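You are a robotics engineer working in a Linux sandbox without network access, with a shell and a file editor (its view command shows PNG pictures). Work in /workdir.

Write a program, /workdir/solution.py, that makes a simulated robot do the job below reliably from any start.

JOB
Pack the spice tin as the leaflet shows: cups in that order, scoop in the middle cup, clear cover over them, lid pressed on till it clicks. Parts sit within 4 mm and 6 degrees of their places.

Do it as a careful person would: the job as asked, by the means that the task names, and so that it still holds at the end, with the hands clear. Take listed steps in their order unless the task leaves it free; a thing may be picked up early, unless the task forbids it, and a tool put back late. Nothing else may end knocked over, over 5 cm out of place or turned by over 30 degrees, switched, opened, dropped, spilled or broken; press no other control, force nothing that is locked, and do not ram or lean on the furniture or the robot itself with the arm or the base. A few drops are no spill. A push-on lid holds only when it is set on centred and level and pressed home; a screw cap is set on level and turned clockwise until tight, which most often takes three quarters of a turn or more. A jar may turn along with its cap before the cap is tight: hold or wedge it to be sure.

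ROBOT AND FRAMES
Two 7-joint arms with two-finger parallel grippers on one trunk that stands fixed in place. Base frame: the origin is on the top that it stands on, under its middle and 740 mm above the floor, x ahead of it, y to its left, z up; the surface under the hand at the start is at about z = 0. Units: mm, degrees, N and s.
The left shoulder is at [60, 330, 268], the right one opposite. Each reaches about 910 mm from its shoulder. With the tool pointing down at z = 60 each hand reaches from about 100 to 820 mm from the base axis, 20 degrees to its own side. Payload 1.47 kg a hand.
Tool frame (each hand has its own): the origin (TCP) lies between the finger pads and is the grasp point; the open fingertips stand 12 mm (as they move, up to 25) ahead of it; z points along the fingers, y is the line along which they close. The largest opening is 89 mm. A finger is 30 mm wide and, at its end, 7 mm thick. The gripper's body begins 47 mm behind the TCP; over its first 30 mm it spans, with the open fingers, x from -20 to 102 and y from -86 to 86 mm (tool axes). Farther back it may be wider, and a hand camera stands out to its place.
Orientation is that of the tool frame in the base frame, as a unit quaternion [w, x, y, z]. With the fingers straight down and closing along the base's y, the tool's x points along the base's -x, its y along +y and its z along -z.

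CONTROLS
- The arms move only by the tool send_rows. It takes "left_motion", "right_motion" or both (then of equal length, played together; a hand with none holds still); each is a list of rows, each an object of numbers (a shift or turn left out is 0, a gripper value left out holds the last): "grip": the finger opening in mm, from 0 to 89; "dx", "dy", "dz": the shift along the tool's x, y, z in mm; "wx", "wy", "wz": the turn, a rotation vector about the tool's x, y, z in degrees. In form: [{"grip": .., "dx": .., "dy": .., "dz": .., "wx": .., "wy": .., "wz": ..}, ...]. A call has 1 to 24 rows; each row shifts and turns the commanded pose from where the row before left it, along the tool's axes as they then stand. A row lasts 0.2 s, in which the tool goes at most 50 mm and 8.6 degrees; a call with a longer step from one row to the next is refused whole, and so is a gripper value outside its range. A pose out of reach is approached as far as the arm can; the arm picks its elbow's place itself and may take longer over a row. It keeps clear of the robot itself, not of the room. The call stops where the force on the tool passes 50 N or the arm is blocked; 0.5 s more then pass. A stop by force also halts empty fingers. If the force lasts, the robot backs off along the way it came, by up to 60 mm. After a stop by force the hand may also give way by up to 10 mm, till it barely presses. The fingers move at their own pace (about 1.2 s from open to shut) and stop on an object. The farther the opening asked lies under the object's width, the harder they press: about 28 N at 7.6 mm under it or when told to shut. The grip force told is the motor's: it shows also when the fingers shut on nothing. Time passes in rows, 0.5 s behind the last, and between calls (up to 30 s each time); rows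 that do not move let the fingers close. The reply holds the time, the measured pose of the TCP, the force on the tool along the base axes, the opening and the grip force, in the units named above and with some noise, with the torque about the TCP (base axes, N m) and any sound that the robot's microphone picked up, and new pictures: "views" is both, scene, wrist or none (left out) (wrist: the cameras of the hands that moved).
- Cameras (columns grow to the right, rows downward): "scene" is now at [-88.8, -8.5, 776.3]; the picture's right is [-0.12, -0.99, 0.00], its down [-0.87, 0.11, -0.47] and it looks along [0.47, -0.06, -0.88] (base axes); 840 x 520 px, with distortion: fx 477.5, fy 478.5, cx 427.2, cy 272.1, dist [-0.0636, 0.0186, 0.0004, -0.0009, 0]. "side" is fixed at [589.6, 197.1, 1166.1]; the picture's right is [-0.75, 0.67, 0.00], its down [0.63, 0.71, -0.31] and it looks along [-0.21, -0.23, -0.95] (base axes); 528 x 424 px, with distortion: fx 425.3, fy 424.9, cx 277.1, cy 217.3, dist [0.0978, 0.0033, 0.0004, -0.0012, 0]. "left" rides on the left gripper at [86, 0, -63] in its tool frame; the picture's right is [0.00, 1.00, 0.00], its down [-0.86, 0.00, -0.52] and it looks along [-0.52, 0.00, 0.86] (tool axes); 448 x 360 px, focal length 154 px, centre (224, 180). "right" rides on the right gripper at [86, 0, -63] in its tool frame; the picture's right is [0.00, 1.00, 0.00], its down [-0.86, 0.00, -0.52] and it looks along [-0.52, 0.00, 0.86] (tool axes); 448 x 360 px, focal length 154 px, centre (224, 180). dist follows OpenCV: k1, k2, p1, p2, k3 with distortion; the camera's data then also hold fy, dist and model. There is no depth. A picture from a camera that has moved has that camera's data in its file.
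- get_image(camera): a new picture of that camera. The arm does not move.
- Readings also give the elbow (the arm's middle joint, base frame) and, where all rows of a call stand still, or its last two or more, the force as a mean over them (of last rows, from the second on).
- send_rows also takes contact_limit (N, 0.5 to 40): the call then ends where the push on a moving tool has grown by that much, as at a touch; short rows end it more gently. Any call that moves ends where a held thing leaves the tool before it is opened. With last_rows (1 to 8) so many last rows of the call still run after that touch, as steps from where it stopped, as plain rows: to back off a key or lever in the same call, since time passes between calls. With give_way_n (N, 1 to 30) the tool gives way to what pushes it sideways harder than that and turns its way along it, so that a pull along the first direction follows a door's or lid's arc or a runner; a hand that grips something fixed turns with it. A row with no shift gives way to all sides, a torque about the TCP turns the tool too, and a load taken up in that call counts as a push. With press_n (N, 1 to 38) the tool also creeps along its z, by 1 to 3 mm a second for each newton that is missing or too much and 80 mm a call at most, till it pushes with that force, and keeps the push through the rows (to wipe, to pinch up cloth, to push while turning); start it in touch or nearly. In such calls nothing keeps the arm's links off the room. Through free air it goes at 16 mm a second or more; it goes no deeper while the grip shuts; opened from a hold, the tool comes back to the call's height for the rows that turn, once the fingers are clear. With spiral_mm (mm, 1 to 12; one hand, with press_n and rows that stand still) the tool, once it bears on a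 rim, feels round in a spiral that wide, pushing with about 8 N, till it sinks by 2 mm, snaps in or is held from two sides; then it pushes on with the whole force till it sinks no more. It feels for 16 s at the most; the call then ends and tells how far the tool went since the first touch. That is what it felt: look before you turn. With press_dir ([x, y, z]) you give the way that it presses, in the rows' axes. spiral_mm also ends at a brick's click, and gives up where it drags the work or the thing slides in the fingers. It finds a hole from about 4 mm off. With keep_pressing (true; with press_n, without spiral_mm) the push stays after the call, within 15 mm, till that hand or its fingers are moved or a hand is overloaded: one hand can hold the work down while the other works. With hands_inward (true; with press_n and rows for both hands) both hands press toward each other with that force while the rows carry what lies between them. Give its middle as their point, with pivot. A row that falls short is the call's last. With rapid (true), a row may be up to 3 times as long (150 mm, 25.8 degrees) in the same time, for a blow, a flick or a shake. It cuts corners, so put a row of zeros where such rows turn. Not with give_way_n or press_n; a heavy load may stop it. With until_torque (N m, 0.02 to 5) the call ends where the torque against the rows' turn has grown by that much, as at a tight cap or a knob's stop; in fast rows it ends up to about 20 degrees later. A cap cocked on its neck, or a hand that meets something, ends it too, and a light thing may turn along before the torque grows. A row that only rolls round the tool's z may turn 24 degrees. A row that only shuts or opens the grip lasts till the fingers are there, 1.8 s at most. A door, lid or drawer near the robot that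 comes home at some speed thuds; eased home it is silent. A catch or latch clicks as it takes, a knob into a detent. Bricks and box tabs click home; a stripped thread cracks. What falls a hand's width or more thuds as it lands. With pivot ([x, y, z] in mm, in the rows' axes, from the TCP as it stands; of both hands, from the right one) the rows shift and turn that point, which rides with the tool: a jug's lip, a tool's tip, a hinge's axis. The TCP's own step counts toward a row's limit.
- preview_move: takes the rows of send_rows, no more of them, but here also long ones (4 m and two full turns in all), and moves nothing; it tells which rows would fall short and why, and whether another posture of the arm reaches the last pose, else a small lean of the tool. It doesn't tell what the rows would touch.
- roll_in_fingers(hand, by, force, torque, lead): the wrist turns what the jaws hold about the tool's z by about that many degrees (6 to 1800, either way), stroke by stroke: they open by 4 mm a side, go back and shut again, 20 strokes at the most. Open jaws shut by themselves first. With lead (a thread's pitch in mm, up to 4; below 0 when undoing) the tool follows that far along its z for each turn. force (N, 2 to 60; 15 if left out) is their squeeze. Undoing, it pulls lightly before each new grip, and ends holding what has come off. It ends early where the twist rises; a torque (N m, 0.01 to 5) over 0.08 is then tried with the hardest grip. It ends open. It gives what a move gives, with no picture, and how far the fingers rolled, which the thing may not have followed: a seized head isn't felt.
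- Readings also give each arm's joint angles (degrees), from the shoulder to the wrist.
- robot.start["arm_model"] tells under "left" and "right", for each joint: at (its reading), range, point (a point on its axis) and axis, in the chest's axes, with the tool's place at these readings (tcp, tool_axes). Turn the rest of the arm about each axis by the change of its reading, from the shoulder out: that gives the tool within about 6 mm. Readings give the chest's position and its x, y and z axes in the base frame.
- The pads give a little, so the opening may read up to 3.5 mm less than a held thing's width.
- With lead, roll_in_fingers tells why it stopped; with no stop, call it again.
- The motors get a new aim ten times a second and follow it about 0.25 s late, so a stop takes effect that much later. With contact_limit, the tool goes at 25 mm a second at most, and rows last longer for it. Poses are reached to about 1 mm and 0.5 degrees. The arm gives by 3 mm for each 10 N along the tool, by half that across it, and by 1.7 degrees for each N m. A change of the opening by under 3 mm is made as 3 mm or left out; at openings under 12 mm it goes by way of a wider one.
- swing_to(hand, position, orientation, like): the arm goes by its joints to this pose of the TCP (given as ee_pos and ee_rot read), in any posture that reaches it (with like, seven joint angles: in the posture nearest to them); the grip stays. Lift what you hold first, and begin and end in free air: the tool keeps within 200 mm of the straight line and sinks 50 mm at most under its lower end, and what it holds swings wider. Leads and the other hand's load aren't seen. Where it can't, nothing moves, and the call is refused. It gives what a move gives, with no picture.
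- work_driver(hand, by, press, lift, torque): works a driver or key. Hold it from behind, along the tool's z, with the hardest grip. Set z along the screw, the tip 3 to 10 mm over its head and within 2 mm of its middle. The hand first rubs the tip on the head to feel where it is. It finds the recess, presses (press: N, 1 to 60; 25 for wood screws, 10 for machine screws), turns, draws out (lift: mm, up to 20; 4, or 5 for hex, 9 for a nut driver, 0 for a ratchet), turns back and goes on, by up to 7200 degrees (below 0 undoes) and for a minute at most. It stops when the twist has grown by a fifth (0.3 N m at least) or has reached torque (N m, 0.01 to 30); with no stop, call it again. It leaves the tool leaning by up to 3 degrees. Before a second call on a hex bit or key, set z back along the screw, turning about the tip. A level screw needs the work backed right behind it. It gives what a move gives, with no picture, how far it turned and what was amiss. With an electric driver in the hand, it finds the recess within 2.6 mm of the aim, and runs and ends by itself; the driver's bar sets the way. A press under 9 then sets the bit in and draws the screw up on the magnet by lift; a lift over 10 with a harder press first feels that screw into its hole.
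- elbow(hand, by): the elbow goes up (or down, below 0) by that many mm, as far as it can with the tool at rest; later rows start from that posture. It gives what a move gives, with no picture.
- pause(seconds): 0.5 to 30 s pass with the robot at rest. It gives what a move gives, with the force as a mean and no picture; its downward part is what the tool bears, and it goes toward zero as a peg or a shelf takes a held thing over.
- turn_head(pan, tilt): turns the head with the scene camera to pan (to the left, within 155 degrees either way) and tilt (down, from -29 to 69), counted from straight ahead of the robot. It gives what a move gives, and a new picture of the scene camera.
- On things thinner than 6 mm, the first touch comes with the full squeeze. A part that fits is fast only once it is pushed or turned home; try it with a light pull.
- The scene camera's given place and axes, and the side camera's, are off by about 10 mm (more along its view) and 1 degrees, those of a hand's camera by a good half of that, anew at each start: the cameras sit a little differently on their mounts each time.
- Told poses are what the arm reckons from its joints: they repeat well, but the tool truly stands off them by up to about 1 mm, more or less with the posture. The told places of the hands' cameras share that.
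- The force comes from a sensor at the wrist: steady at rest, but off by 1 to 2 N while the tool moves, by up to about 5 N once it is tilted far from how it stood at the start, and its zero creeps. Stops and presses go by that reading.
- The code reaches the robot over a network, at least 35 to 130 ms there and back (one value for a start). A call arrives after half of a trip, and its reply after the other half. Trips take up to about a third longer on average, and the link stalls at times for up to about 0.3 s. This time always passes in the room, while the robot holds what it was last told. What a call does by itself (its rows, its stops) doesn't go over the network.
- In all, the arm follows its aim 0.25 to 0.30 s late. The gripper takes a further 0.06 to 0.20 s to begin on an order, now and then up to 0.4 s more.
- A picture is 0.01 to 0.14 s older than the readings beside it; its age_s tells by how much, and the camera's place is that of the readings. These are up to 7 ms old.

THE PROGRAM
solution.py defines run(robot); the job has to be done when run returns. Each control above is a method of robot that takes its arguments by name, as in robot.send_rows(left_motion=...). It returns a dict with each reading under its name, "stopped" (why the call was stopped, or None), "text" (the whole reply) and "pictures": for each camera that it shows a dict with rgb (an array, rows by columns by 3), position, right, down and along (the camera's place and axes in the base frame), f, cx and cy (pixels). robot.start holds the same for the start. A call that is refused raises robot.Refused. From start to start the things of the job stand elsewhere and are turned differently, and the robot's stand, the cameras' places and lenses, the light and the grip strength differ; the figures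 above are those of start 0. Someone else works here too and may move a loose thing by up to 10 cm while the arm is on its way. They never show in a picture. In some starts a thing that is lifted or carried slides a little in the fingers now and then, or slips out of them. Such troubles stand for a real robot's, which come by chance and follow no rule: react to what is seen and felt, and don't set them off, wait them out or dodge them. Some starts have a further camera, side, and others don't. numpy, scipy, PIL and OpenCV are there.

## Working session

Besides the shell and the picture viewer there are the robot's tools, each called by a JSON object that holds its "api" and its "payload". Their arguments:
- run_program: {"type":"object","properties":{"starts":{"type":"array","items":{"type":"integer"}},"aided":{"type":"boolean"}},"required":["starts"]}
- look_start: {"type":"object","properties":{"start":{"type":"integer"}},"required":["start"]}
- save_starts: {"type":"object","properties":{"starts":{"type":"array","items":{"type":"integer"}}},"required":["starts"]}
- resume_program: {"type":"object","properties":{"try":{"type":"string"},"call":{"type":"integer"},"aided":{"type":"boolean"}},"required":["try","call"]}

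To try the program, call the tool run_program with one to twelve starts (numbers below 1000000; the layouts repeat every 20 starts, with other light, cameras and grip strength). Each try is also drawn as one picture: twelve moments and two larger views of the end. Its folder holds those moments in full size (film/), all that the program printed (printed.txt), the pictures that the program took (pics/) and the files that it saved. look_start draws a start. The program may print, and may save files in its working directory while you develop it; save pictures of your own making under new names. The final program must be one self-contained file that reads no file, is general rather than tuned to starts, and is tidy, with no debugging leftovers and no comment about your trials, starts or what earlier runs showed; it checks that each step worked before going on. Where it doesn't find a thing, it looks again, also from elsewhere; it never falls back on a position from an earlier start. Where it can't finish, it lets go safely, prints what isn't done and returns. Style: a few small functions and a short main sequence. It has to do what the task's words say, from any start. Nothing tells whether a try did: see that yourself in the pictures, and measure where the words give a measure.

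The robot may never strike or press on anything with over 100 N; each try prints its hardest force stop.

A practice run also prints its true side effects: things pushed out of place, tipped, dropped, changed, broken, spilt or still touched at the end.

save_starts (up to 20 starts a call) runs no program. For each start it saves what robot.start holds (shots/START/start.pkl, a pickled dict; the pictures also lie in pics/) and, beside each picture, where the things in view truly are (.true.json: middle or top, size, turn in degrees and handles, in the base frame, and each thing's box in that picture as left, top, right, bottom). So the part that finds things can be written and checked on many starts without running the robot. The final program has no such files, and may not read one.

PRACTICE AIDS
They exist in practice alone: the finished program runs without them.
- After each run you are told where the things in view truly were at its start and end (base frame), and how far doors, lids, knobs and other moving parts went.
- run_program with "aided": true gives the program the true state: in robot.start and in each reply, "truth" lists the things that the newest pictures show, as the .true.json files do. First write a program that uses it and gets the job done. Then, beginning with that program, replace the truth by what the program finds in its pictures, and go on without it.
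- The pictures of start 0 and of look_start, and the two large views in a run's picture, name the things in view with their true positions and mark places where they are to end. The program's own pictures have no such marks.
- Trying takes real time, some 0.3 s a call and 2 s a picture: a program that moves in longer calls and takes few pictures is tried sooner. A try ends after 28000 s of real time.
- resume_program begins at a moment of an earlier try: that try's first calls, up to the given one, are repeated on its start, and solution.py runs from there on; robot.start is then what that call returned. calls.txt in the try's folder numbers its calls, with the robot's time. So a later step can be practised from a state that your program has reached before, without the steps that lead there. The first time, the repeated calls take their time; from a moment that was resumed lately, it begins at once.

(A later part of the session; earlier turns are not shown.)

```bash
cd /workdir; cat dev/p_see.py
```

```text
class View:
    """A picture in logarithmic tones, with the place of its camera."""

    def __init__(self, picture, mount=np.zeros(6)):
        self.picture = picture
        self.set_mount(mount)
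        self.tones = np.log(np.float32(picture["rgb"]) + 14)
        red, green, blue = np.log(np.float32(picture["rgb"]) + 6).transpose(2, 0, 1)
        shades = np.stack([red - green, blue - green, green], axis=-1)
        greenness = green - np.maximum(red, blue)
        table = shades[greenness > np.percentile(greenness, 88) - 0.1]
        self.shades = np.maximum(shades - np.median(table, axis=0), -1.15)

    def set_mount(self, mount):
        """Correct the told camera by a shift and a turn in its own axes."""
        axes = np.array([self.picture[key] for key in ("right", "down", "along")]).T
        self.position = self.picture["position"] + axes @ mount[:3]
        self.axes = axes @ Rotation.from_rotvec(mount[3:], degrees=True).as_matrix()
        return self

    def pixels(self, points):
        """Where points in space show, as column + row * 1j."""
        p = self.picture
        local = ((points - self.position) @ self.axes).astype(np.float32)
        x, y = (local[..., k] / np.maximum(local[..., 2], 1) for k in (0, 1))
        square = np.minimum(x * x + y * y, 4)
        stretch = p["f"] * (1 + square * (p["dist"][0] + square * p["dist"][1])) if "dist" in p else p["f"]
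        return np.complex64((x + 1j * y) * stretch + complex(p["cx"], p["cy"]))

    def sample(self, image, points):
        """The values of an image at rows of points in space; NaN where they are out of sight."""
        pixels = self.pixels(points)
        return cv2.remap(image, pixels.real, pixels.imag, cv2.INTER_LINEAR, borderValue=[np.nan] * 3)


def ring(radius, z, count=12):
    """Points of a level circle, each with its outward direction."""
    outward = np.c_[heading(np.arange(count) * 360 / count).T, np.zeros(count)]
    return np.hstack([radius * outward + [0, 0, z], outward])


def rings(radii, z, count=12):
    return np.vstack([ring(radius, z, count) for radius in radii])


def bright_line(inner, on, outer):
    return (on - (inner + outer) / 2).mean(axis=-1)


def steel_inside(inner, on, outer):
    """Steel is lighter and redder than the table."""
    return (inner - outer) @ np.float32([1.2, -0.8, 0.2])


def lighter_inside(inner, on, outer):
    return (inner - outer).mean(axis=-1)


def darker_inside(inner, on, outer):
    return (outer - inner).mean(axis=-1)


def even_brass_inside(inner, on, outer):
    """Brass may be dull or glaring, but a flat strip of it is the same all over."""
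    own = inner.mean(axis=-2, keepdims=True)
    evenness = np.linalg.norm(outer - own, axis=-1) - np.linalg.norm(inner - own, axis=-1)
    return evenness / 4 + (inner - outer) @ np.float32([0.5, 0, -0.3])


# A shade is red less green, blue less green and green, each counted from the table's, and its spread.
SHADES = {"lentil": (0.88, -0.39, -0.3, 0.2), "fennel": (0.11, -0.38, -0.15, 0.16), "cumin": (0.51, -0.1, -0.55, 0.16),
          "urad": (0.3, 0.11, 0.3, 0.14), "mustard": (0.34, 0.2, -0.95, 0.16), "chilli": (1.14, 0.05, -0.8, 0.22),
          "turmeric": (0.57, -0.86, 0.0, 0.22), "brass": (0.64, -1.0, -0.5, 0.45), "steel": (0.28, 0.11, 0.3, 0.17),
          "white": (0.26, 0.13, 0.6, 0.15), "black": (0.27, 0.2, -0.6, 0.17), "table": (0.02, 0.02, -0.05, 0.2)}
HANDLE = np.array([(28.7, y, 9.7, 1, 0, 0) for y in (-2, 0, 2)]
                  + [(x, side * (3 + x / 25), 9.7, 0, side, 0) for x in np.arange(13, 27, 1.2) for side in (-1, 1)])

# patches: shades on the thing; around: where bare table shows; edges: its sharpest outlines by their contrast,
# which is taken over gap to either side; enough: the score that they have to reach
Look = namedtuple("Look", "patches around edges gap enough")
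LOOKS = {**{name: Look({name: rings((9, 19), 37)}, ring(36, 40, 24), {bright_line: ring(27.3, 39.2, 48)}, 2.0, 0.34)
            for name in CUPS},
         "scoop": Look({"brass": ring(5, 8)}, rings((17, 24), 8), {bright_line: ring(9, 10.7, 24), even_brass_inside: HANDLE}, 1.0, 0.28),
         "cover": Look({"white": ring(4, 14)}, rings((17, 23), 14), {lighter_inside: ring(8.5, 13.8, 24)}, 1.0, 0.5),
         "lid": Look({"steel": ring(78, 18, 24)}, rings((45, 112), 20), {darker_inside: ring(65.7, 25, 72)}, 1.2, 0.36),
         "knob": Look({"black": ring(7, 44)}, ring(20, 44), {darker_inside: ring(14.4, 42, 24)}, 1.2, 0.3),
         "tin": Look({"steel": rings((20, 50, 80), 48)}, ring(98, 48, 24), {steel_inside: ring(88.5, 48, 90)}, 1.2, 0.27)}
LEAFLET = {"white": np.array([(z / 2, y, z) for z in (5, 16) for y in np.linspace(-195, 195, 14)]
                             + [(z / 2, y, z) for z in (10, 25, 40, 55) for y in (-204, -196, 196, 204)]),
           "table": np.array([(x, y, 0) for x in (-4, -14) for y in np.linspace(-195, 195, 14)]
                             + [(z / 2, y, z) for z in (10, 25, 40, 55) for y in (-226, -216, 216, 226)])}


def placed(vectors, spots, shift=True):
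    """Vectors given in a thing's own axes, for each of these spots."""
    cos, sin = heading(spots[:, 3:])
    x, y, z = vectors.T[:3]
    turned = np.stack([cos * x - sin * y, sin * x + cos * y, 0 * cos + z], axis=-1)
    return turned + spots[:, None, :3] * shift


def in_batches(score, spots):
    return np.concatenate([score(batch) for batch in np.array_split(spots, len(spots) // 4000 + 1)])


def shade_score(view, patches, spots):
    """From 0 to 1: how well the patches have their shades if the thing is at these spots."""
    total = np.ones(len(spots))
    for shade, points in patches.items():
        *mean, spread = SHADES[shade]
        likeness = np.exp(-(((view.shades - np.float32(mean)) / np.float32([spread, spread, 4 * spread])) ** 2).sum(axis=-1))
        left = total > 0.03
        if left.any():
            total[left] *= in_batches(lambda some: np.nan_to_num(view.sample(likeness, placed(points, some))).mean(axis=1), spots[left])
    return total


def edge_score(view, look, spots):
    """From 0 to 1: how much of the outlines shows if the thing is at these spots."""
    def score(some, contrast, edge):
        points, outward = placed(edge, some), placed(edge[:, 3:], some, False)
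        steps = np.nan_to_num(contrast(*(view.sample(view.tones, points + k * look.gap * outward) for k in (-1, 0, 1))))
        return (steps / (np.abs(steps) + 0.15)).mean(axis=1)
    return in_batches(lambda some: np.mean([score(some, *outline) for outline in look.edges.items()], axis=0), spots)


def grid(reach, step):
    """Offsets in x, y, z and yaw, out to these reaches."""
    axes = [s * np.arange(-int(r / s + 0.01), int(r / s + 0.01) + 1) for r, s in zip(reach, step)]
    return np.stack(np.meshgrid(*axes), axis=-1).reshape(-1, 4)


def spots_near(view, look, spot, reach, step):
    """Spots round about this one; those at other heights lie along the line of sight."""
    sight_line = np.append(spot[:3] + [0, 0, look.around[0, 2]] - view.position, 0)
    offsets = grid(reach, step)
    return spot + offsets * [1, 1, 0, 1] + offsets[:, 2:3] * sight_line / sight_line[2]


def refine(view, look, spot, rise=False):
    """The nearby spot at which the outline fits best, and its score."""
    for size, turn in ((1, 180), (0.35, 3), (0.12, 1)):
        reach = (2 * size, 2 * size, 4.8 * size * rise, turn * (look is LOOKS["scoop"]))
        spots = spots_near(view, look, spot, reach, size * np.array([0.5, 0.5, 1.2, 2]))
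        scores = edge_score(view, look, spots)
        spot = spots[scores.argmax()]
    return spot, scores.max()


def locate(view, name, spot, reach, rise=0):
    """The exact spot of a thing within reach of this one, or None. At an unknown height it must show more clearly."""
    look = LOOKS[name]
    spots = spots_near(view, look, spot, (reach, reach, rise, 0), (1.5, 1.5, 4, 1))
    shades = shade_score(view, look.patches, spots) if name != "tin" else np.ones(len(spots))
    spots, shades = spots[shades > 0.25], shades[shades > 0.25]
    if not len(spots):
        return None
    turns = grid((0, 0, 0, 175 * (name == "scoop")), (1, 1, 1, 10))
    spots = (spots[:, None] + turns).reshape(-1, 4)
    scores = edge_score(view, look, spots) * np.sqrt(shades).repeat(len(turns))
    spot, score = refine(view, look, spots[scores.argmax()], rise > 0)
    return spot if score > look.enough + 0.18 * (rise > 0) else None


def table_around(spot, reach, step=3):
    return at_height(spot, 0) + grid((*np.broadcast_to(reach, 2), 0, 0), (step, step, 1, 1))


def glimpse(view, name, spots):
    """The spot at which a thing most likely stands on the bare table, and its score."""
    look = LOOKS[name]
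    scores = shade_score(view, {**look.patches, "table": look.around}, spots)
    return spots[scores.argmax()], scores.max()


def find_leaflet(views, spot, reach, step):
    """The middle of the leaflet's front edge and the way it faces."""
    spots = spot + grid(reach, step)
    scores = sum(shade_score(view, {shade: points}, spots) for view in views for shade, points in LEAFLET.items())
    return spots[scores.argmax()]


# A cup's outline runs along the near half of one end, a flank, the other end, a flank and the far half of the first end.
TURNS = np.r_[0:180:8j, [180] * 3, 180:0:8j, [0] * 3, 0:-180:8j]
DEPTHS = np.r_[[0] * 7, 0:40:5j, [40] * 6, 40:0:5j, [0] * 7]
FROM_MOUTH, FROM_FOOT = (np.c_[((27.8 - depths / 10) * heading(TURNS)).T, -depths] for depths in (DEPTHS, 40 - DEPTHS))


def unit(vectors):
    return vectors / np.linalg.norm(vectors, axis=-1, keepdims=True)


def edge_field(view, known_rims):
    """The way that edges run at each pixel, as a vector at twice their angle; known rims are left out."""
    tones = cv2.GaussianBlur(view.tones, (0, 0), 0.8)
    squares = (((cv2.Scharr(tones, -1, 0, 1) - 1j * cv2.Scharr(tones, -1, 1, 0)) / 32) ** 2).mean(axis=-1)
    field = np.float32(np.dstack([squares.real, squares.imag]) / (np.abs(squares)[..., None] + 0.03 ** 2))
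    lines = [np.int32(np.c_[pixels.real, pixels.imag] * 16) for pixels in map(view.pixels, known_rims)]
    return cv2.polylines(field, lines, True, (0, 0), 4, shift=4)


def outline_score(view, field, cups):
    """How well edges run along the outlines of these cups, each given by the middle of its mouth and its axis."""
    mouth, axis = cups[:, :3], cups[:, 3:]
    across = unit(np.cross(axis, view.position - mouth))
    mouth_shows = (axis * (view.position - mouth)).sum(axis=1)[:, None, None] > 0
    line = view.pixels(mouth[:, None] + np.where(mouth_shows, FROM_MOUTH, FROM_FOOT) @ np.stack([across, np.cross(across, axis), axis], axis=1))
    middles, squares = (line[:, 1:] + line[:, :-1]) / 2, np.diff(line) ** 2
    edges = cv2.remap(field, middles.real, middles.imag, cv2.INTER_LINEAR)
    return ((edges[..., 0] * squares.real + edges[..., 1] * squares.imag) / (np.abs(squares) + 1)).mean(axis=1)


def underside(cups):
    sine = np.hypot(cups[:, 3], cups[:, 4])
    return cups[:, 2] - np.maximum(40 * cups[:, 5] + 24 * sine, 28 * sine)


def fit_cup(views, known_rims, spot, count=100000):
    """The mouth and axis of a cup that stands, leans or lies near a spot, and its score: the best guesses breed."""
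    chance, fields = np.random.default_rng(0), [edge_field(view, known_rims) for view in views]
    cosine, sine = heading(np.interp(chance.uniform(0, 1, count), (0, 0.62, 0.96, 0.961), (0, 84, 84, 178)))
    cups = np.c_[spot[:2] + chance.uniform(-140, 140, (count, 2)), np.zeros(count), (sine * heading(chance.uniform(0, 360, count))).T, cosine]
    cups[:, 2] = np.maximum(2, chance.uniform(-20, 50, count) * (cosine > 0.11)) - underside(cups)
    for blur, keep in ((3, 2000), (2.5, 1000), (2, 500), (1.5, 200), (1, 50), (0.7, 10), (0.5, 1)):
        blurred = [cv2.GaussianBlur(field, (0, 0), blur) for field in fields]
        scores = in_batches(lambda some: np.mean([outline_score(*seen, some) for seen in zip(views, blurred)], axis=0), cups)
        scores -= np.abs(underside(cups) - 24.5) > 27.5
        best = cups[np.argsort(-scores)[:keep]]
        cups = np.vstack([best, best.repeat(20000 // keep, axis=0) + chance.normal(0, blur, (20000, 6)) * [1, 1, 1, 0.04, 0.04, 0.04]])
        cups[:, 3:] = unit(cups[:, 3:])
    return best[0, :3], best[0, 3:], scores.max()


# Patches of like size that make up the scoop's surface, each with its normal, from the middle of the bowl.
SCOOP_SKIN = np.vstack([*(ring(9.8, z, 16) for z in (-3, 3)),
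                        *(ring(r, z, count) * [1, 1, 1, 0, 0, 0] + [0, 0, 0, 0, 0, 1] for r, count in ((3.5, 4), (8.2, 12)) for z in (-5.3, 5.3)),
                        [(x, y, 4.4, 0, 0, 1) for x in range(12, 28, 3) for y in (-2.4, 0, 2.4)]])
SCOOP_RESTS = [(0, 0), (180, 0), *((90, roll) for roll in range(75, 286, 15))]


def fit_scoop(views, spots):
    """The middle of the bowl and the axes (handle, side, mouth) of a scoop that lies anyhow at one of these spots.

    It is where it covers most brass and least else; the score tells by how many patches.
    """
    masks = [np.clip(view.shades @ np.float32([5, -2.5, 0]) - 2, -1, 1) for view in views]

    def brass(points, weights):
        return np.mean([(np.nan_to_num(view.sample(mask, points)) * weight).sum(axis=1) for view, mask, weight in zip(views, masks, weights)], axis=0)

    spot = spots[in_batches(lambda some: brass(placed(rings((3, 7), 7), some), np.ones(len(views))), spots).argmax()]
    turns = Rotation.from_euler("ZYZ", [(yaw, *rest) for yaw in range(0, 360, 8) for rest in SCOOP_RESTS], degrees=True).as_matrix()
    skins, normals = (part @ turns.transpose(0, 2, 1) for part in np.hsplit(SCOOP_SKIN, 2))
    slants = [np.abs(normals @ unit(view.position - spot[:3])) for view in views]
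    middles = table_around(spot, 6, 1.2)[:, None, :3] + np.outer(10 - 4.5 * np.abs(turns[:, 2, 2]), [0, 0, 1])
    scores = np.array([brass(skins + middle[:, None], slants) for middle in middles])
    place, turn = np.unravel_index(scores.argmax(), scores.shape)
    return middles[place, turn], turns[turn], scores.max()
```

```bash
cd /workdir; cat dev/p_debug.py; cat dev/x_res.py dev/x_flip.py; cat dev/nt.sh; cat runs/058_start69/printed.txt | cut -c1-220 | head -80
```

```text
import pickle as _pickle, time as _time, traceback as _tb, sys as _sys, builtins as _b
_NAMES = {"lentil": "red lentil cup", "fennel": "fennel seed cup", "cumin": "cumin seed cup", "urad": "urad dal cup", "mustard": "mustard seed cup",
          "chilli": "chilli powder cup", "turmeric": "turmeric cup", "scoop": "brass spice scoop", "cover": "clear inner cover", "lid": "spice tin lid", "tin": "round spice tin"}
_run = run
np.set_printoptions(suppress=True, precision=1, linewidth=200)
_clock, _lines, _G = [0.0, 0], [], {}


def note(*a):
    _lines.append(" ".join(map(str, ("%6.1f #%d" % tuple(_clock), *(round(float(x), 2) if isinstance(x, (float, np.floating)) else x for x in a)))))


def print(*a):
    note("PRINT", *a)
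    if a != _G.get("said"):
        _b.print("#%d" % _clock[1], *(str(x).replace("Trying again, as the", "") for x in a))
    _G["said"] = a


def _true(name):
    t = _G["spy"].T.get(_NAMES[name])
    if t is None:
        return np.full(4, np.nan)
    return np.array([*(t["centre"][:2] - (9 * heading(t["yaw"]) if name == "scoop" else 0 * heading(0))), t["foot_top_z"][0], t["yaw"] if name == "scoop" else 0.])


def _err(name, spot):
    e = spot - _true(name)
    e[3] = wrap(e[3]) if name == "scoop" else 0
    return e


def _tilt(name):
    return (_G["spy"].T.get(_NAMES[name]) or {}).get("tilt")


class _Spy:
    def __init__(self, robot):
        self._r, self.start, self.Refused, self.T, self.log, self.last = robot, robot.start, robot.Refused, {}, [], robot.start
        self._see(robot.start, "start")

    def _see(self, rep, what):
        if "t" in rep:
            _clock[0] = rep["t"]; self.last = rep
        truth = rep.get("truth") or []
        for t in truth:
            old = self.T.get(t["name"])
            if old and old["foot_top_z"][0] < 3 and t["foot_top_z"][0] < 3 and np.hypot(*(np.subtract(old["centre"], t["centre"])[:2])) > 3:
                note("TRUTH moved", t["name"], old["centre"], t["centre"], old["yaw"], t["yaw"])
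            self.T[t["name"]] = t
        if rep.get("heard"):
            note("HEARD", rep["heard"])
        if rep.get("stopped") and "as much as was asked" not in rep["stopped"]:
            note("STOPPED", rep["stopped"][:150], rep.get("left_ee_pos"), rep.get("right_ee_pos"))
        f, tag, name = _sys._getframe(), [], ""
        while f:
            if f.f_code.co_name in ("align", "aim", "find", "search", "calibrate", "survey") or f.f_code.co_name.startswith("look_") and f.f_code.co_name != "look_from":
                tag.append(f.f_code.co_name); name = name or f.f_locals.get("name", "")
            f = f.f_back
        for cam, pic in (rep.get("pictures") or {}).items():
            w = _G.get("world")
            mount = next((a.mount for a in w.arms if a.side == cam), np.zeros(6)) if w else np.zeros(6)
            self.log.append(dict(tag=((tag or ["start"])[0] + " " + name).strip(), cam=cam, pic=pic, call=_clock[1], truth={t["name"]: t for t in truth}, used=mount.copy(),
                                 spots={k: v.copy() for k, v in w.spots.items()} if w else {},
                                 state={k: v for k, v in self.last.items() if k not in ("pictures", "truth", "text", "arm_model")}))

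    def __getattr__(self, name):
        def call(**k):
            _clock[1] += 1
            rep = getattr(self._r, name)(**k)
            if name == "preview_move" and "short" in rep["text"]:
                note("preview:", rep["text"][:150])
            self._see(rep, name)
            if name == "send_rows" and "out of reach" in rep["text"]:
                note("SHORT", [l for l in rep["text"].split("\n") if "out of reach" in l][0][50:200])
            if name == "send_rows" and "press_n" in k:
                side = "left" if "left_motion" in k else "right"
                note("press", {a: b for a, b in k.items() if "motion" not in a}, rep[side + "_ee_pos"], rep[side + "_ft_force"], rep[side + "_width"], rep["stopped"], [l for l in rep["text"].split("\n") if "spiral" in l or "touch" in l])
            return rep
        return call


def _wrap(holder, fn, report):
    old = holder[fn] if isinstance(holder, dict) else getattr(holder, fn)

    def new(*a, **k):
        r = old(*a, **k)
        try:
            report(r, *a, **k)
        except Exception:
            note("DEBUG FAILED", fn, _tb.format_exc()[-300:])
        return r
    holder.__setitem__(fn, new) if isinstance(holder, dict) else setattr(holder, fn, new)


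_g = globals()
_wrap(World, "__init__", lambda r, w, robot: _G.update(world=w))
_wrap(Arm, "follow", lambda r, arm, *way, **k: note("  follow", arm.side, way[-1], "" if r else "FAILED", "miss", arm.position - way[-1][:3], arm.width))
_wrap(Arm, "grip", lambda r, arm, w: note("  grip", w, arm.width))
_wrap(_g, "fit_mount", lambda r, views, tin: note("MOUNT", len(views), r[0], "tin err", _err("tin", r[1]), "worst", r[2]))
_wrap(_g, "search", lambda r, w, names, missed=(): note("SEARCH", {n: round(float(np.linalg.norm(_err(n, w.spots[n])[:2]))) if _NAMES[n] in _G["spy"].T else None for n in names}))
_wrap(_g, "sight", lambda r, w, arm, name: note("sight", name, r, w.spots[name], "err", _err(name, w.spots[name]), "tilt", _tilt(name),
                                                *(("off place", w.spots[name] - w.place(name)) if w.in_tin(w.spots[name]) else ())))
_wrap(_g, "fit_cup", lambda r, views, rims, spot: note("ALLROUND", "mouth", r[0], "tilt", np.degrees(np.arccos(r[1][2])), "head", bearing(r[1]), "score", r[2], "truth", [(n, _tilt(n), _G["spy"].T[_NAMES[n]]["centre"]) for n in CUPS if _tilt(n) or apart(_true(n), r[0]) < 30]))
_wrap(_g, "fit_scoop", lambda r, views, spots: (lambda t: print("FIT n%d tilt %.0f/%s up %.1f off %.0f score %.2f" % (len(views), np.degrees(np.arccos(r[1][2, 2])), t["tilt"], r[1][2, 0], np.linalg.norm(r[0] + 9 * r[1][:, 0] - t["centre"]), r[2])))(_G["spy"].T[_NAMES["scoop"]]))
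_wrap(_g, "first_in_reach", lambda m, w, options: note("PLAN", m.name, m.arm.side, m.grip.width, m.grasp, m.over, "packs" if m.packs else "ASIDE"))
_wrap(_g, "lower", lambda r, arm, pose, z: note("lower", arm.load.name, z, r, arm.reply[arm.side + "_ft_force"], arm.reply[arm.side + "_torque"]))
_wrap(_g, "locate", lambda r, view, name, spot, reach, rise=0: _sys._getframe(2).f_code.co_name in ("pose_over_place", "see_tin") and note("  held" if name != "tin" else "  tin", name, None if r is None else (_err(name, r), r - spot), _tilt(name)))
_wrap(_g, "nudge", lambda r, arm, cup, yaw, shift, turn=0: note("NUDGE", cup, shift, turn) or _b.print("nudged", shift[:2], round(turn)))
_wrap(_g, "straighten_scoop", lambda r, w, arm: note("STRAIGHT", w.scoop_error(), w.misfit("scoop"), "err", _err("scoop", w.spots["scoop"])))
_wrap(_g, "see_fallen", lambda r, w, view, name: note("FALLEN", name, r, w.spots[name], _true(name), _tilt(name)))


_wrap(Arm, "swing_to_rest", lambda r, arm: note("  swung", arm.side, arm.reply[arm.side + "_joint angles"]))
_wrap(Arm, "lift_elbow", lambda r, arm: arm.reply[arm.side + "_elbow"][2] < 470 and note("  elbow stays low", arm.reply[arm.side + "_elbow"]))


def _report():
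    tin, out, bad = _true("tin"), [], False
    w = _G["world"]
    w.spots["tin"] = np.array([*tin[:3], w.spots["tin"][3]])
    w.spots["turmeric"] = w.spots["tin"]
    for name in ORDER:
        e = _true(name) - w.place(name)
        if name == "scoop":
            e[:2] += 9 * (heading(_true(name)[3]) - heading(w.place(name)[3]))
        out.append("%s %.1f" % (name[:3], np.linalg.norm(e[:2])) + (" z%+.0f" % e[2] if abs(e[2]) > 1.5 else "") + (" %+.0fdeg" % wrap(e[3]) if name == "scoop" else ""))
        bad |= not (np.linalg.norm(e[:2]) < 4 and abs(e[2]) < 2 and (name != "scoop" or abs(wrap(e[3])) < 6))
    print("BAD" if bad else "GOOD", ", ".join(out), "turn %.0f" % w.spots["tin"][3])


def run(robot):
    spy = _G["spy"] = _Spy(robot)
    try:
        _run(spy)
        spy.get_image(camera="scene")
        _report()
    except Exception:
        print(_tb.format_exc())
    for e in spy.log:
        e["pic"] = {k: v for k, v in e["pic"].items() if k != "rgb"} | {"png": cv2.imencode(".png", e["pic"]["rgb"])[1].tobytes()}
    _pickle.dump(spy.log, open("log.pkl", "wb"))
    open("notes.txt", "w").write("\n".join(_lines) + "\n")
    _b.print("END t %.0f cpu %.1f" % (_clock[0], _time.process_time()))


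_STATES = {601.1: {'spots': {'tin': [342.14353472503535, -0.9586090873038127, 0.0, 0.0], 'lentil': [371.3535347250353, -52.76506980490905, 4.0, 0.0], 'fennel': [313.04853472503527, -50.355069804909036, 4.0, 0.0], 'cumin': [285.1535347250353, 0.30139091269619456, 4.0, 0.0], 'urad': [313.9285347250353, 49.91785163030141, 4.0, 0.0], 'mustard': [370.77853472503534, 49.8878516303014, 4.0, 0.0], 'chilli': [399.4935347250354, -0.5786090873038126, 4.0, 0.0], 'turmeric': [342.52353472503535, -1.1636090873038125, 4.0, 0.0], 'scoop': [322.203369672158, -213.79662114180937, 0.0, 162.75107858543524], 'cover': [322, 484, 0, 0], 'lid': [320.035, -455.08500000000004, 0.0, 0.0]}, 'mounts': {'left': [0.9815748836271299, 0.6626133820283506, -6.851760837743581, -0.5890898399586363, 0.2212657928737102, 0.724391459313948], 'right': [4.976497957685073, -3.387018812225724, -0.19855499599543117, 0.5766300012762618, -0.030283331433586042, -0.15076117859588586]}, 'leaflet': [482.2509028232381, 53.81508320435509, 0, 4.0]}, 264.6: {'spots': {'tin': [340.13973375612755, 199.5413203729859, 0.0, 0.0], 'lentil': [368.33473375612755, 150.00485965538067, 4.0, 0.0], 'fennel': [312.21473375612754, 150.29985965538066, 4.0, 0.0], 'cumin': [283.07973375612755, 199.30632037298588, 4.0, 0.0], 'urad': [279.9015891504525, 380.5254460343344, 0.0, -0.20622714864065017], 'mustard': [307.495, 57.12, 0.0, 0.0], 'chilli': [142.60999999999999, 497.705, 0.0, 0.0], 'turmeric': [476.615, 5.589999999999999, 0.0, 0.0], 'scoop': [378.73, -31.825, 0.0, 99.18], 'cover': [448.555, 676.03, 0.0, 0.0], 'lid': [366, -264, 0, 0]}, 'mounts': {'left': [3.4281125295114228, 5.200558364782022, 5.19121542379698, -0.381956311663723, 0.25317059302042955, -0.1104288046592812], 'right': [2.1574580389785667, -5.559568789050991, -3.244171286503947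, 0.041501576533032325, -0.4269374773285103, -0.22837969542266287]}, 'leaflet': [552.0156873988917, 218.7975978630402, 0, -1.0]}, 529.1: {'spots': {'tin': [340.7047906180387, 48.935898046297034, 0.0, 0.0], 'lentil': [369.20979061803877, -1.3955626713081837, 4.0, 0.0], 'fennel': [312.59479061803876, -0.7905626713081881, 4.0, 0.0], 'cumin': [282.41479061803886, 48.545898046297054, 4.0, 0.0], 'urad': [311.50479061803884, 98.69735876390227, 4.0, 0.0], 'mustard': [368.53979061803875, 101.15235876390224, 4.0, 0.0], 'chilli': [399.07979061803877, 49.47589804629701, 4.0, 0.0], 'turmeric': [340.8247906180387, 49.37589804629703, 4.0, 0.0], 'scoop': [420.02000000000004, -90.54999999999998, 0.0, 126.26], 'cover': [465.115, 408.40500000000003, 0.0, 0.0], 'lid': [406, -356, 0, 0]}, 'mounts': {'left': [0.5126317583033909, -2.253559084249332, -11.522231707417879, 0.06981668629206826, -0.09903845522107281, -0.3640530313383684], 'right': [5.055492601398483, 1.8487617302873718, -7.685757099681247, 0.24574013003540407, -0.7441758190305167, -0.3099417270219848]}, 'leaflet': [536.0156873988917, 50.2024021369598, 0, 1.0]}, 505.4: {'spots': {'tin': [288.9503060063529, 55.614478164471784, 0.0, 0.0], 'lentil': [317.5103060063529, 4.668017446866592, 4.0, 0.0], 'fennel': [258.6853060063529, 4.578017446866587, 4.0, 0.0], 'cumin': [231.0003060063529, 56.04947816447181, 4.0, 0.0], 'urad': [260.9853060063529, 105.62593888207702, 4.0, 0.0], 'mustard': [317.3103060063529, 108.035938882077, 4.0, 0.0], 'chilli': [346.53530600635287, 56.2094781644718, 4.0, 0.0], 'turmeric': [290.6553060063529, 55.43947816447179, 4.0, 0.0], 'scoop': [305.59499999999997, -75.70499999999998, 0.0, 282.94], 'cover': [377.205, 470.46500000000003, 0.0, 0.0], 'lid': [502, -280, 0, 0]}, 'mounts': {'left': [1.0025170200859113, -1.5915305242003512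, -0.428771024171476, 0.05484283236632274, -0.18314734033669336, 0.19468173763565788], 'right': [-0.6631076800868184, -6.209828360750129, 11.141089024537427, -0.6232205293053823, -0.3079698579369227, -0.07299929838244128]}, 'leaflet': [500.0, 76.0, 0, 0.0]}, 509.7: {'spots': {'tin': [243.44886152702776, 150.11840495927675, 0.0, 0.0], 'lentil': [271.88386152702776, 100.25694424167152, 4.0, 0.0], 'fennel': [216.36386152702772, 100.27194424167149, 4.0, 0.0], 'cumin': [186.16886152702773, 150.19840495927676, 4.0, 0.0], 'urad': [215.7738615270277, 201.38986567688193, 4.0, 0.0], 'mustard': [272.8838615270277, 199.50486567688193, 4.0, 0.0], 'chilli': [301.03386152702774, 149.61840495927675, 4.0, 0.0], 'turmeric': [243.23886152702778, 151.11840495927675, 4.0, 0.0], 'scoop': [239.13500000000002, -192.14999999999998, 0.0, 28.939999999999998], 'cover': [486, 632, 0, 0], 'lid': [421.56, -222.175, 0.0, 0.0]}, 'mounts': {'left': [4.30320022601722, 5.963865082079091, 8.805902325153783, 0.2761209432601432, -0.2010925458734713, 0.3809236040851404], 'right': [-1.2218087804732642, -2.433943707952305, -2.283813894939403, 0.11341665111327424, -0.4972693543692339, 0.48685700477131]}, 'leaflet': [535.2509028232381, 181.8150832043551, 0, 4.0]}, 527.4: {'spots': {'tin': [366.3380082002758, -74.83672800780603, 0.0, 0.0], 'lentil': [396.17800820027594, -125.10818872541125, 4.0, 0.0], 'fennel': [336.6830082002759, -124.02818872541128, 4.0, 0.0], 'cumin': [308.94800820027586, -74.58672800780606, 4.0, 0.0], 'urad': [337.40800820027584, -25.305267290200813, 4.0, 0.0], 'mustard': [394.8830082002758, -25.07026729020081, 4.0, 0.0], 'chilli': [422.6880082002758, -73.98672800780604, 4.0, 0.0], 'turmeric': [366.7780082002758, -75.51172800780603, 4.0, 0.0], 'scoop': [562, -296, 0, 0], 'cover': [482, 372, 0,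 0], 'lid': [431.58500000000004, -476.235, 0.0, 0.0]}, 'mounts': {'left': [4.619467003047083, -2.189960065485215, 1.9256345158845913, 0.15416638619826878, -0.17823421025250444, -0.11882563117159749], 'right': [0.04090827912967178, -3.43432359036693, 5.767526485630668, -0.2232716603084889, -0.7758165295129116, 0.3946328566593643]}, 'leaflet': [521.2681009187008, -58.11274989914378, 0, 9.0]}, 655.2: {'spots': {'tin': [264.93574638117656, -88.7389816097909, 0.0, 0.0], 'lentil': [294.48574638117674, -139.67544232739607, 4.0, 0.0], 'fennel': [235.87074638117662, -138.32044232739617, 4.0, 0.0], 'cumin': [205.81074638117664, -88.90898160979089, 4.0, 0.0], 'urad': [236.26074638117655, -38.67252089218567, 4.0, 0.0], 'mustard': [294.52074638117654, -38.442520892185684, 4.0, 0.0], 'chilli': [323.12074638117656, -86.99898160979089, 4.0, 0.0], 'turmeric': [264.43574638117656, -88.7989816097909, 4.0, 0.0], 'scoop': [279.70274972130665, -280.18374134014226, 0.0, 166.4160532363566], 'cover': [342, 384, 0, 0], 'lid': [410, -528, 0, 0]}, 'mounts': {'left': [-0.8187284004252339, 2.64685718656028, 5.626044211573664, 0.05684337826535819, -0.0019167908739941067, 0.1869102772019937], 'right': [4.426011598039571, 1.7690957432905292, 1.1768969564627676, 0.05879933582873585, -0.00869144803872316, 0.20170327223047121]}, 'leaflet': [470.1411579202789, -57.609396506976786, 0, -3.0]}}


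def _run(robot):
    robot.start["arm_model"] = {"left": {"point": [[60, 330, 0]]}, "right": {"point": [[60, -330, 0]]}}
    state = _STATES[min(_STATES, key=lambda t: abs(t - robot.start["t"]))]
    world = World(robot)
    world.spots, world.leaflet = {k: np.array(v) for k, v in state["spots"].items()}, np.array(state["leaflet"])
    world.packed = {name for name in ORDER[:-1] if world.in_place(name)}
    for arm in world.arms:
        arm.mount = np.array(state["mounts"][arm.side])
        arm.parked = apart(arm.pose, arm.rest) < 20
    resumed(world)


def resumed(world):
    rng = np.random.default_rng(int(world.robot.start["t"] * 10) + SEED)
    for k in range(ROUNDS):
        attempt(world, turn_up, "scoop")
        if k == ROUNDS - 1:
            break
        try:
            find(world, "scoop")
            move = first_in_reach(world, (m for m in plans(world, "scoop") if not m.packs))
            pick(world, move)
            arm = move.arm
            travel(world, arm, move.over)
            arm.follow(at_height(arm.pose, 100) + [0, 0, 0, rng.uniform(-30, 30), rng.uniform(-20, 20)])
            arm.send([{"dx": rng.uniform(-15, 15), "dy": rng.uniform(-15, 15), "grip": 34.}] * 2)
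            arm.settle()
            recover(world, arm)
            arm.look()
            print("DROP", k, _tilt("scoop"), _G["spy"].T[_NAMES["scoop"]]["centre"])
        except Trouble as t:
            print("test trouble", t)
            for arm in world.arms:
                if not arm.parked:
                    recover(world, arm)


SEED, ROUNDS = 1, 10
#!/bin/bash
sed 's/array//g; s/  */ /g' /workdir/runs/$1*/notes.txt | awk -v A=$2 -v B=$3 '{n=substr($2,2)+0; if(n>=A&&n<=B)print}' | cut -c1-${4:-165}
#15 FIT n5 tilt 0/0 up 0.0 off 1 score 41.10
#58 DROP 0 90 [378.0, -35.0, 8.0]
#73 FIT n5 tilt 90/90 up -0.3 off 2 score 28.26
#89 FIT n5 tilt 180/90 up -0.0 off 3 score 22.71
solution.py:1276: RuntimeWarning: invalid value encountered in arccos
  _wrap(_g, "fit_scoop", lambda r, views, spots: (lambda t: print("FIT n%d tilt %.0f/%s up %.1f off %.0f score %.2f" % (len(views), np.degrees(np.arccos(r[1][2, 2])), t["tilt"], r[1][2, 0], np.linalg.norm(r[0] + 9 * r[1]
#111 FIT n5 tilt nan/50 up 0.0 off 4 score 32.51
#142 FIT n5 tilt 180/51 up -0.0 off 4 score 34.80
#171 FIT n5 tilt nan/0 up 0.0 off 2 score 25.61
#201 FIT n5 tilt 0/0 up 0.0 off 2 score 27.25
#231 FIT n5 tilt 180/0 up -0.0 off 1 score 33.22
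#260 FIT n5 tilt 0/0 up 0.0 off 1 score 33.52
#289 FIT n5 tilt nan/0 up 0.0 off 2 score 32.64
#318 FIT n5 tilt nan/0 up 0.0 off 2 score 24.47
#336 test trouble no hand gets a grip on it
#354 FIT n5 tilt nan/0 up 0.0 off 2 score 28.71
#384 FIT n5 tilt 0/0 up 0.0 off 2 score 27.85
#414 FIT n5 tilt nan/0 up 0.0 off 1 score 29.72
#444 FIT n5 tilt nan/0 up 0.0 off 2 score 25.96
#474 FIT n5 tilt nan/0 up 0.0 off 1 score 23.57
#504 FIT n5 tilt nan/0 up 0.0 off 144 score 17.64
#527 FIT n5 tilt 0/0 up 0.0 off 145 score 13.28
#532  right hand did not get through.
#549 test trouble no hand gets a grip on it
#567 FIT n5 tilt nan/0 up 0.0 off 2 score 30.57
#603 FIT n5 tilt 180/0 up -0.0 off 1 score 31.07
#632 FIT n5 tilt 0/0 up 0.0 off 2 score 18.68
#655 FIT n5 tilt 0/0 up 0.0 off 3 score 21.03
#679 FIT n5 tilt 0/0 up 0.0 off 3 score 31.24
#714 DROP 3 0 [208.0, -39.0, 6.0]
#729 FIT n5 tilt 0/0 up 0.0 off 2 score 24.67
#769 DROP 4 180 [155.0, 83.0, 6.0]
#785 FIT n5 tilt 180/180 up -0.0 off 2 score 38.51
#806 FIT n5 tilt 180/180 up -0.0 off 1 score 34.52
#845 FIT n3 tilt 90/90 up 1.0 off 1 score 22.55
#861 FIT n3 tilt 0/0 up 0.0 off 1 score 33.12
#902 DROP 5 0 [166.0, 68.0, 6.0]
#911 FIT n3 tilt 0/0 up 0.0 off 1 score 41.81
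#951 DROP 6 180 [202.0, 105.0, 6.0]
#966 FIT n5 tilt 180/180 up -0.0 off 1 score 38.78
#990 FIT n5 tilt 180/180 up -0.0 off 3 score 43.49
#1013 FIT n5 tilt 180/180 up -0.0 off 1 score 45.33
#1037 FIT n5 tilt 180/180 up -0.0 off 2 score 45.16
#1060 FIT n5 tilt 180/180 up -0.0 off 2 score 40.12
#1097 FIT n5 tilt 180/180 up -0.0 off 2 score 32.99
#1120 FIT n5 tilt 180/180 up -0.0 off 2 score 36.10
#1143 FIT n5 tilt 180/180 up -0.0 off 1 score 35.22
#1166 FIT n5 tilt 180/180 up -0.0 off 2 score 35.83
#1189 FIT n5 tilt 180/180 up -0.0 off 1 score 35.28
#1200 test trouble no hand gets a grip on it
#1218 FIT n5 tilt 180/180 up -0.0 off 2 score 36.37
#1241 FIT n5 tilt 180/180 up -0.0 off 1 score 34.30
#1264 FIT n5 tilt 90/180 up 1.0 off 153 score 32.47
#1280 FIT n5 tilt 90/180 up 0.7 off 10 score 16.60
#1296 FIT n5 tilt 180/180 up -0.0 off 1 score 38.96
#1319 FIT n5 tilt 180/180 up -0.0 off 1 score 38.59
#1365 FIT n5 tilt 180/180 up -0.0 off 2 score 39.76
#1371  fingers meet something beside the scoop.
#1377 test trouble no hand gets a grip on it
#1395 FIT n5 tilt 180/180 up -0.0 off 1 score 38.51
#1417 FIT n5 tilt 180/180 up -0.0 off 2 score 41.85
#1440 FIT n5 tilt 180/180 up -0.0 off 2 score 39.34
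#1463 FIT n5 tilt 180/180 up -0.0 off 2 score 37.70
#1486 FIT n5 tilt 180/180 up -0.0 off 2 score 28.86
#1510 FIT n5 tilt 180/180 up -0.0 off 1 score 26.86
#1533 FIT n5 tilt 180/180 up -0.0 off 1 score 26.01
#1556 FIT n5 tilt 180/180 up -0.0 off 1 score 30.84
#1580 FIT n5 tilt 180/180 up -0.0 off 2 score 27.65
#1604 FIT n5 tilt 180/180 up -0.0 off 2 score 30.19
#1613 BAD len 0.7, fen 4.2, cum 6.6, ura 5.1, mus 4.8, chi 1.4, tur 2.2, sco 104.5 z-30 -166deg, cov 366.4 z-44, lid 421.4 z-40 turn -16
END t 3112 cpu 90.1
```

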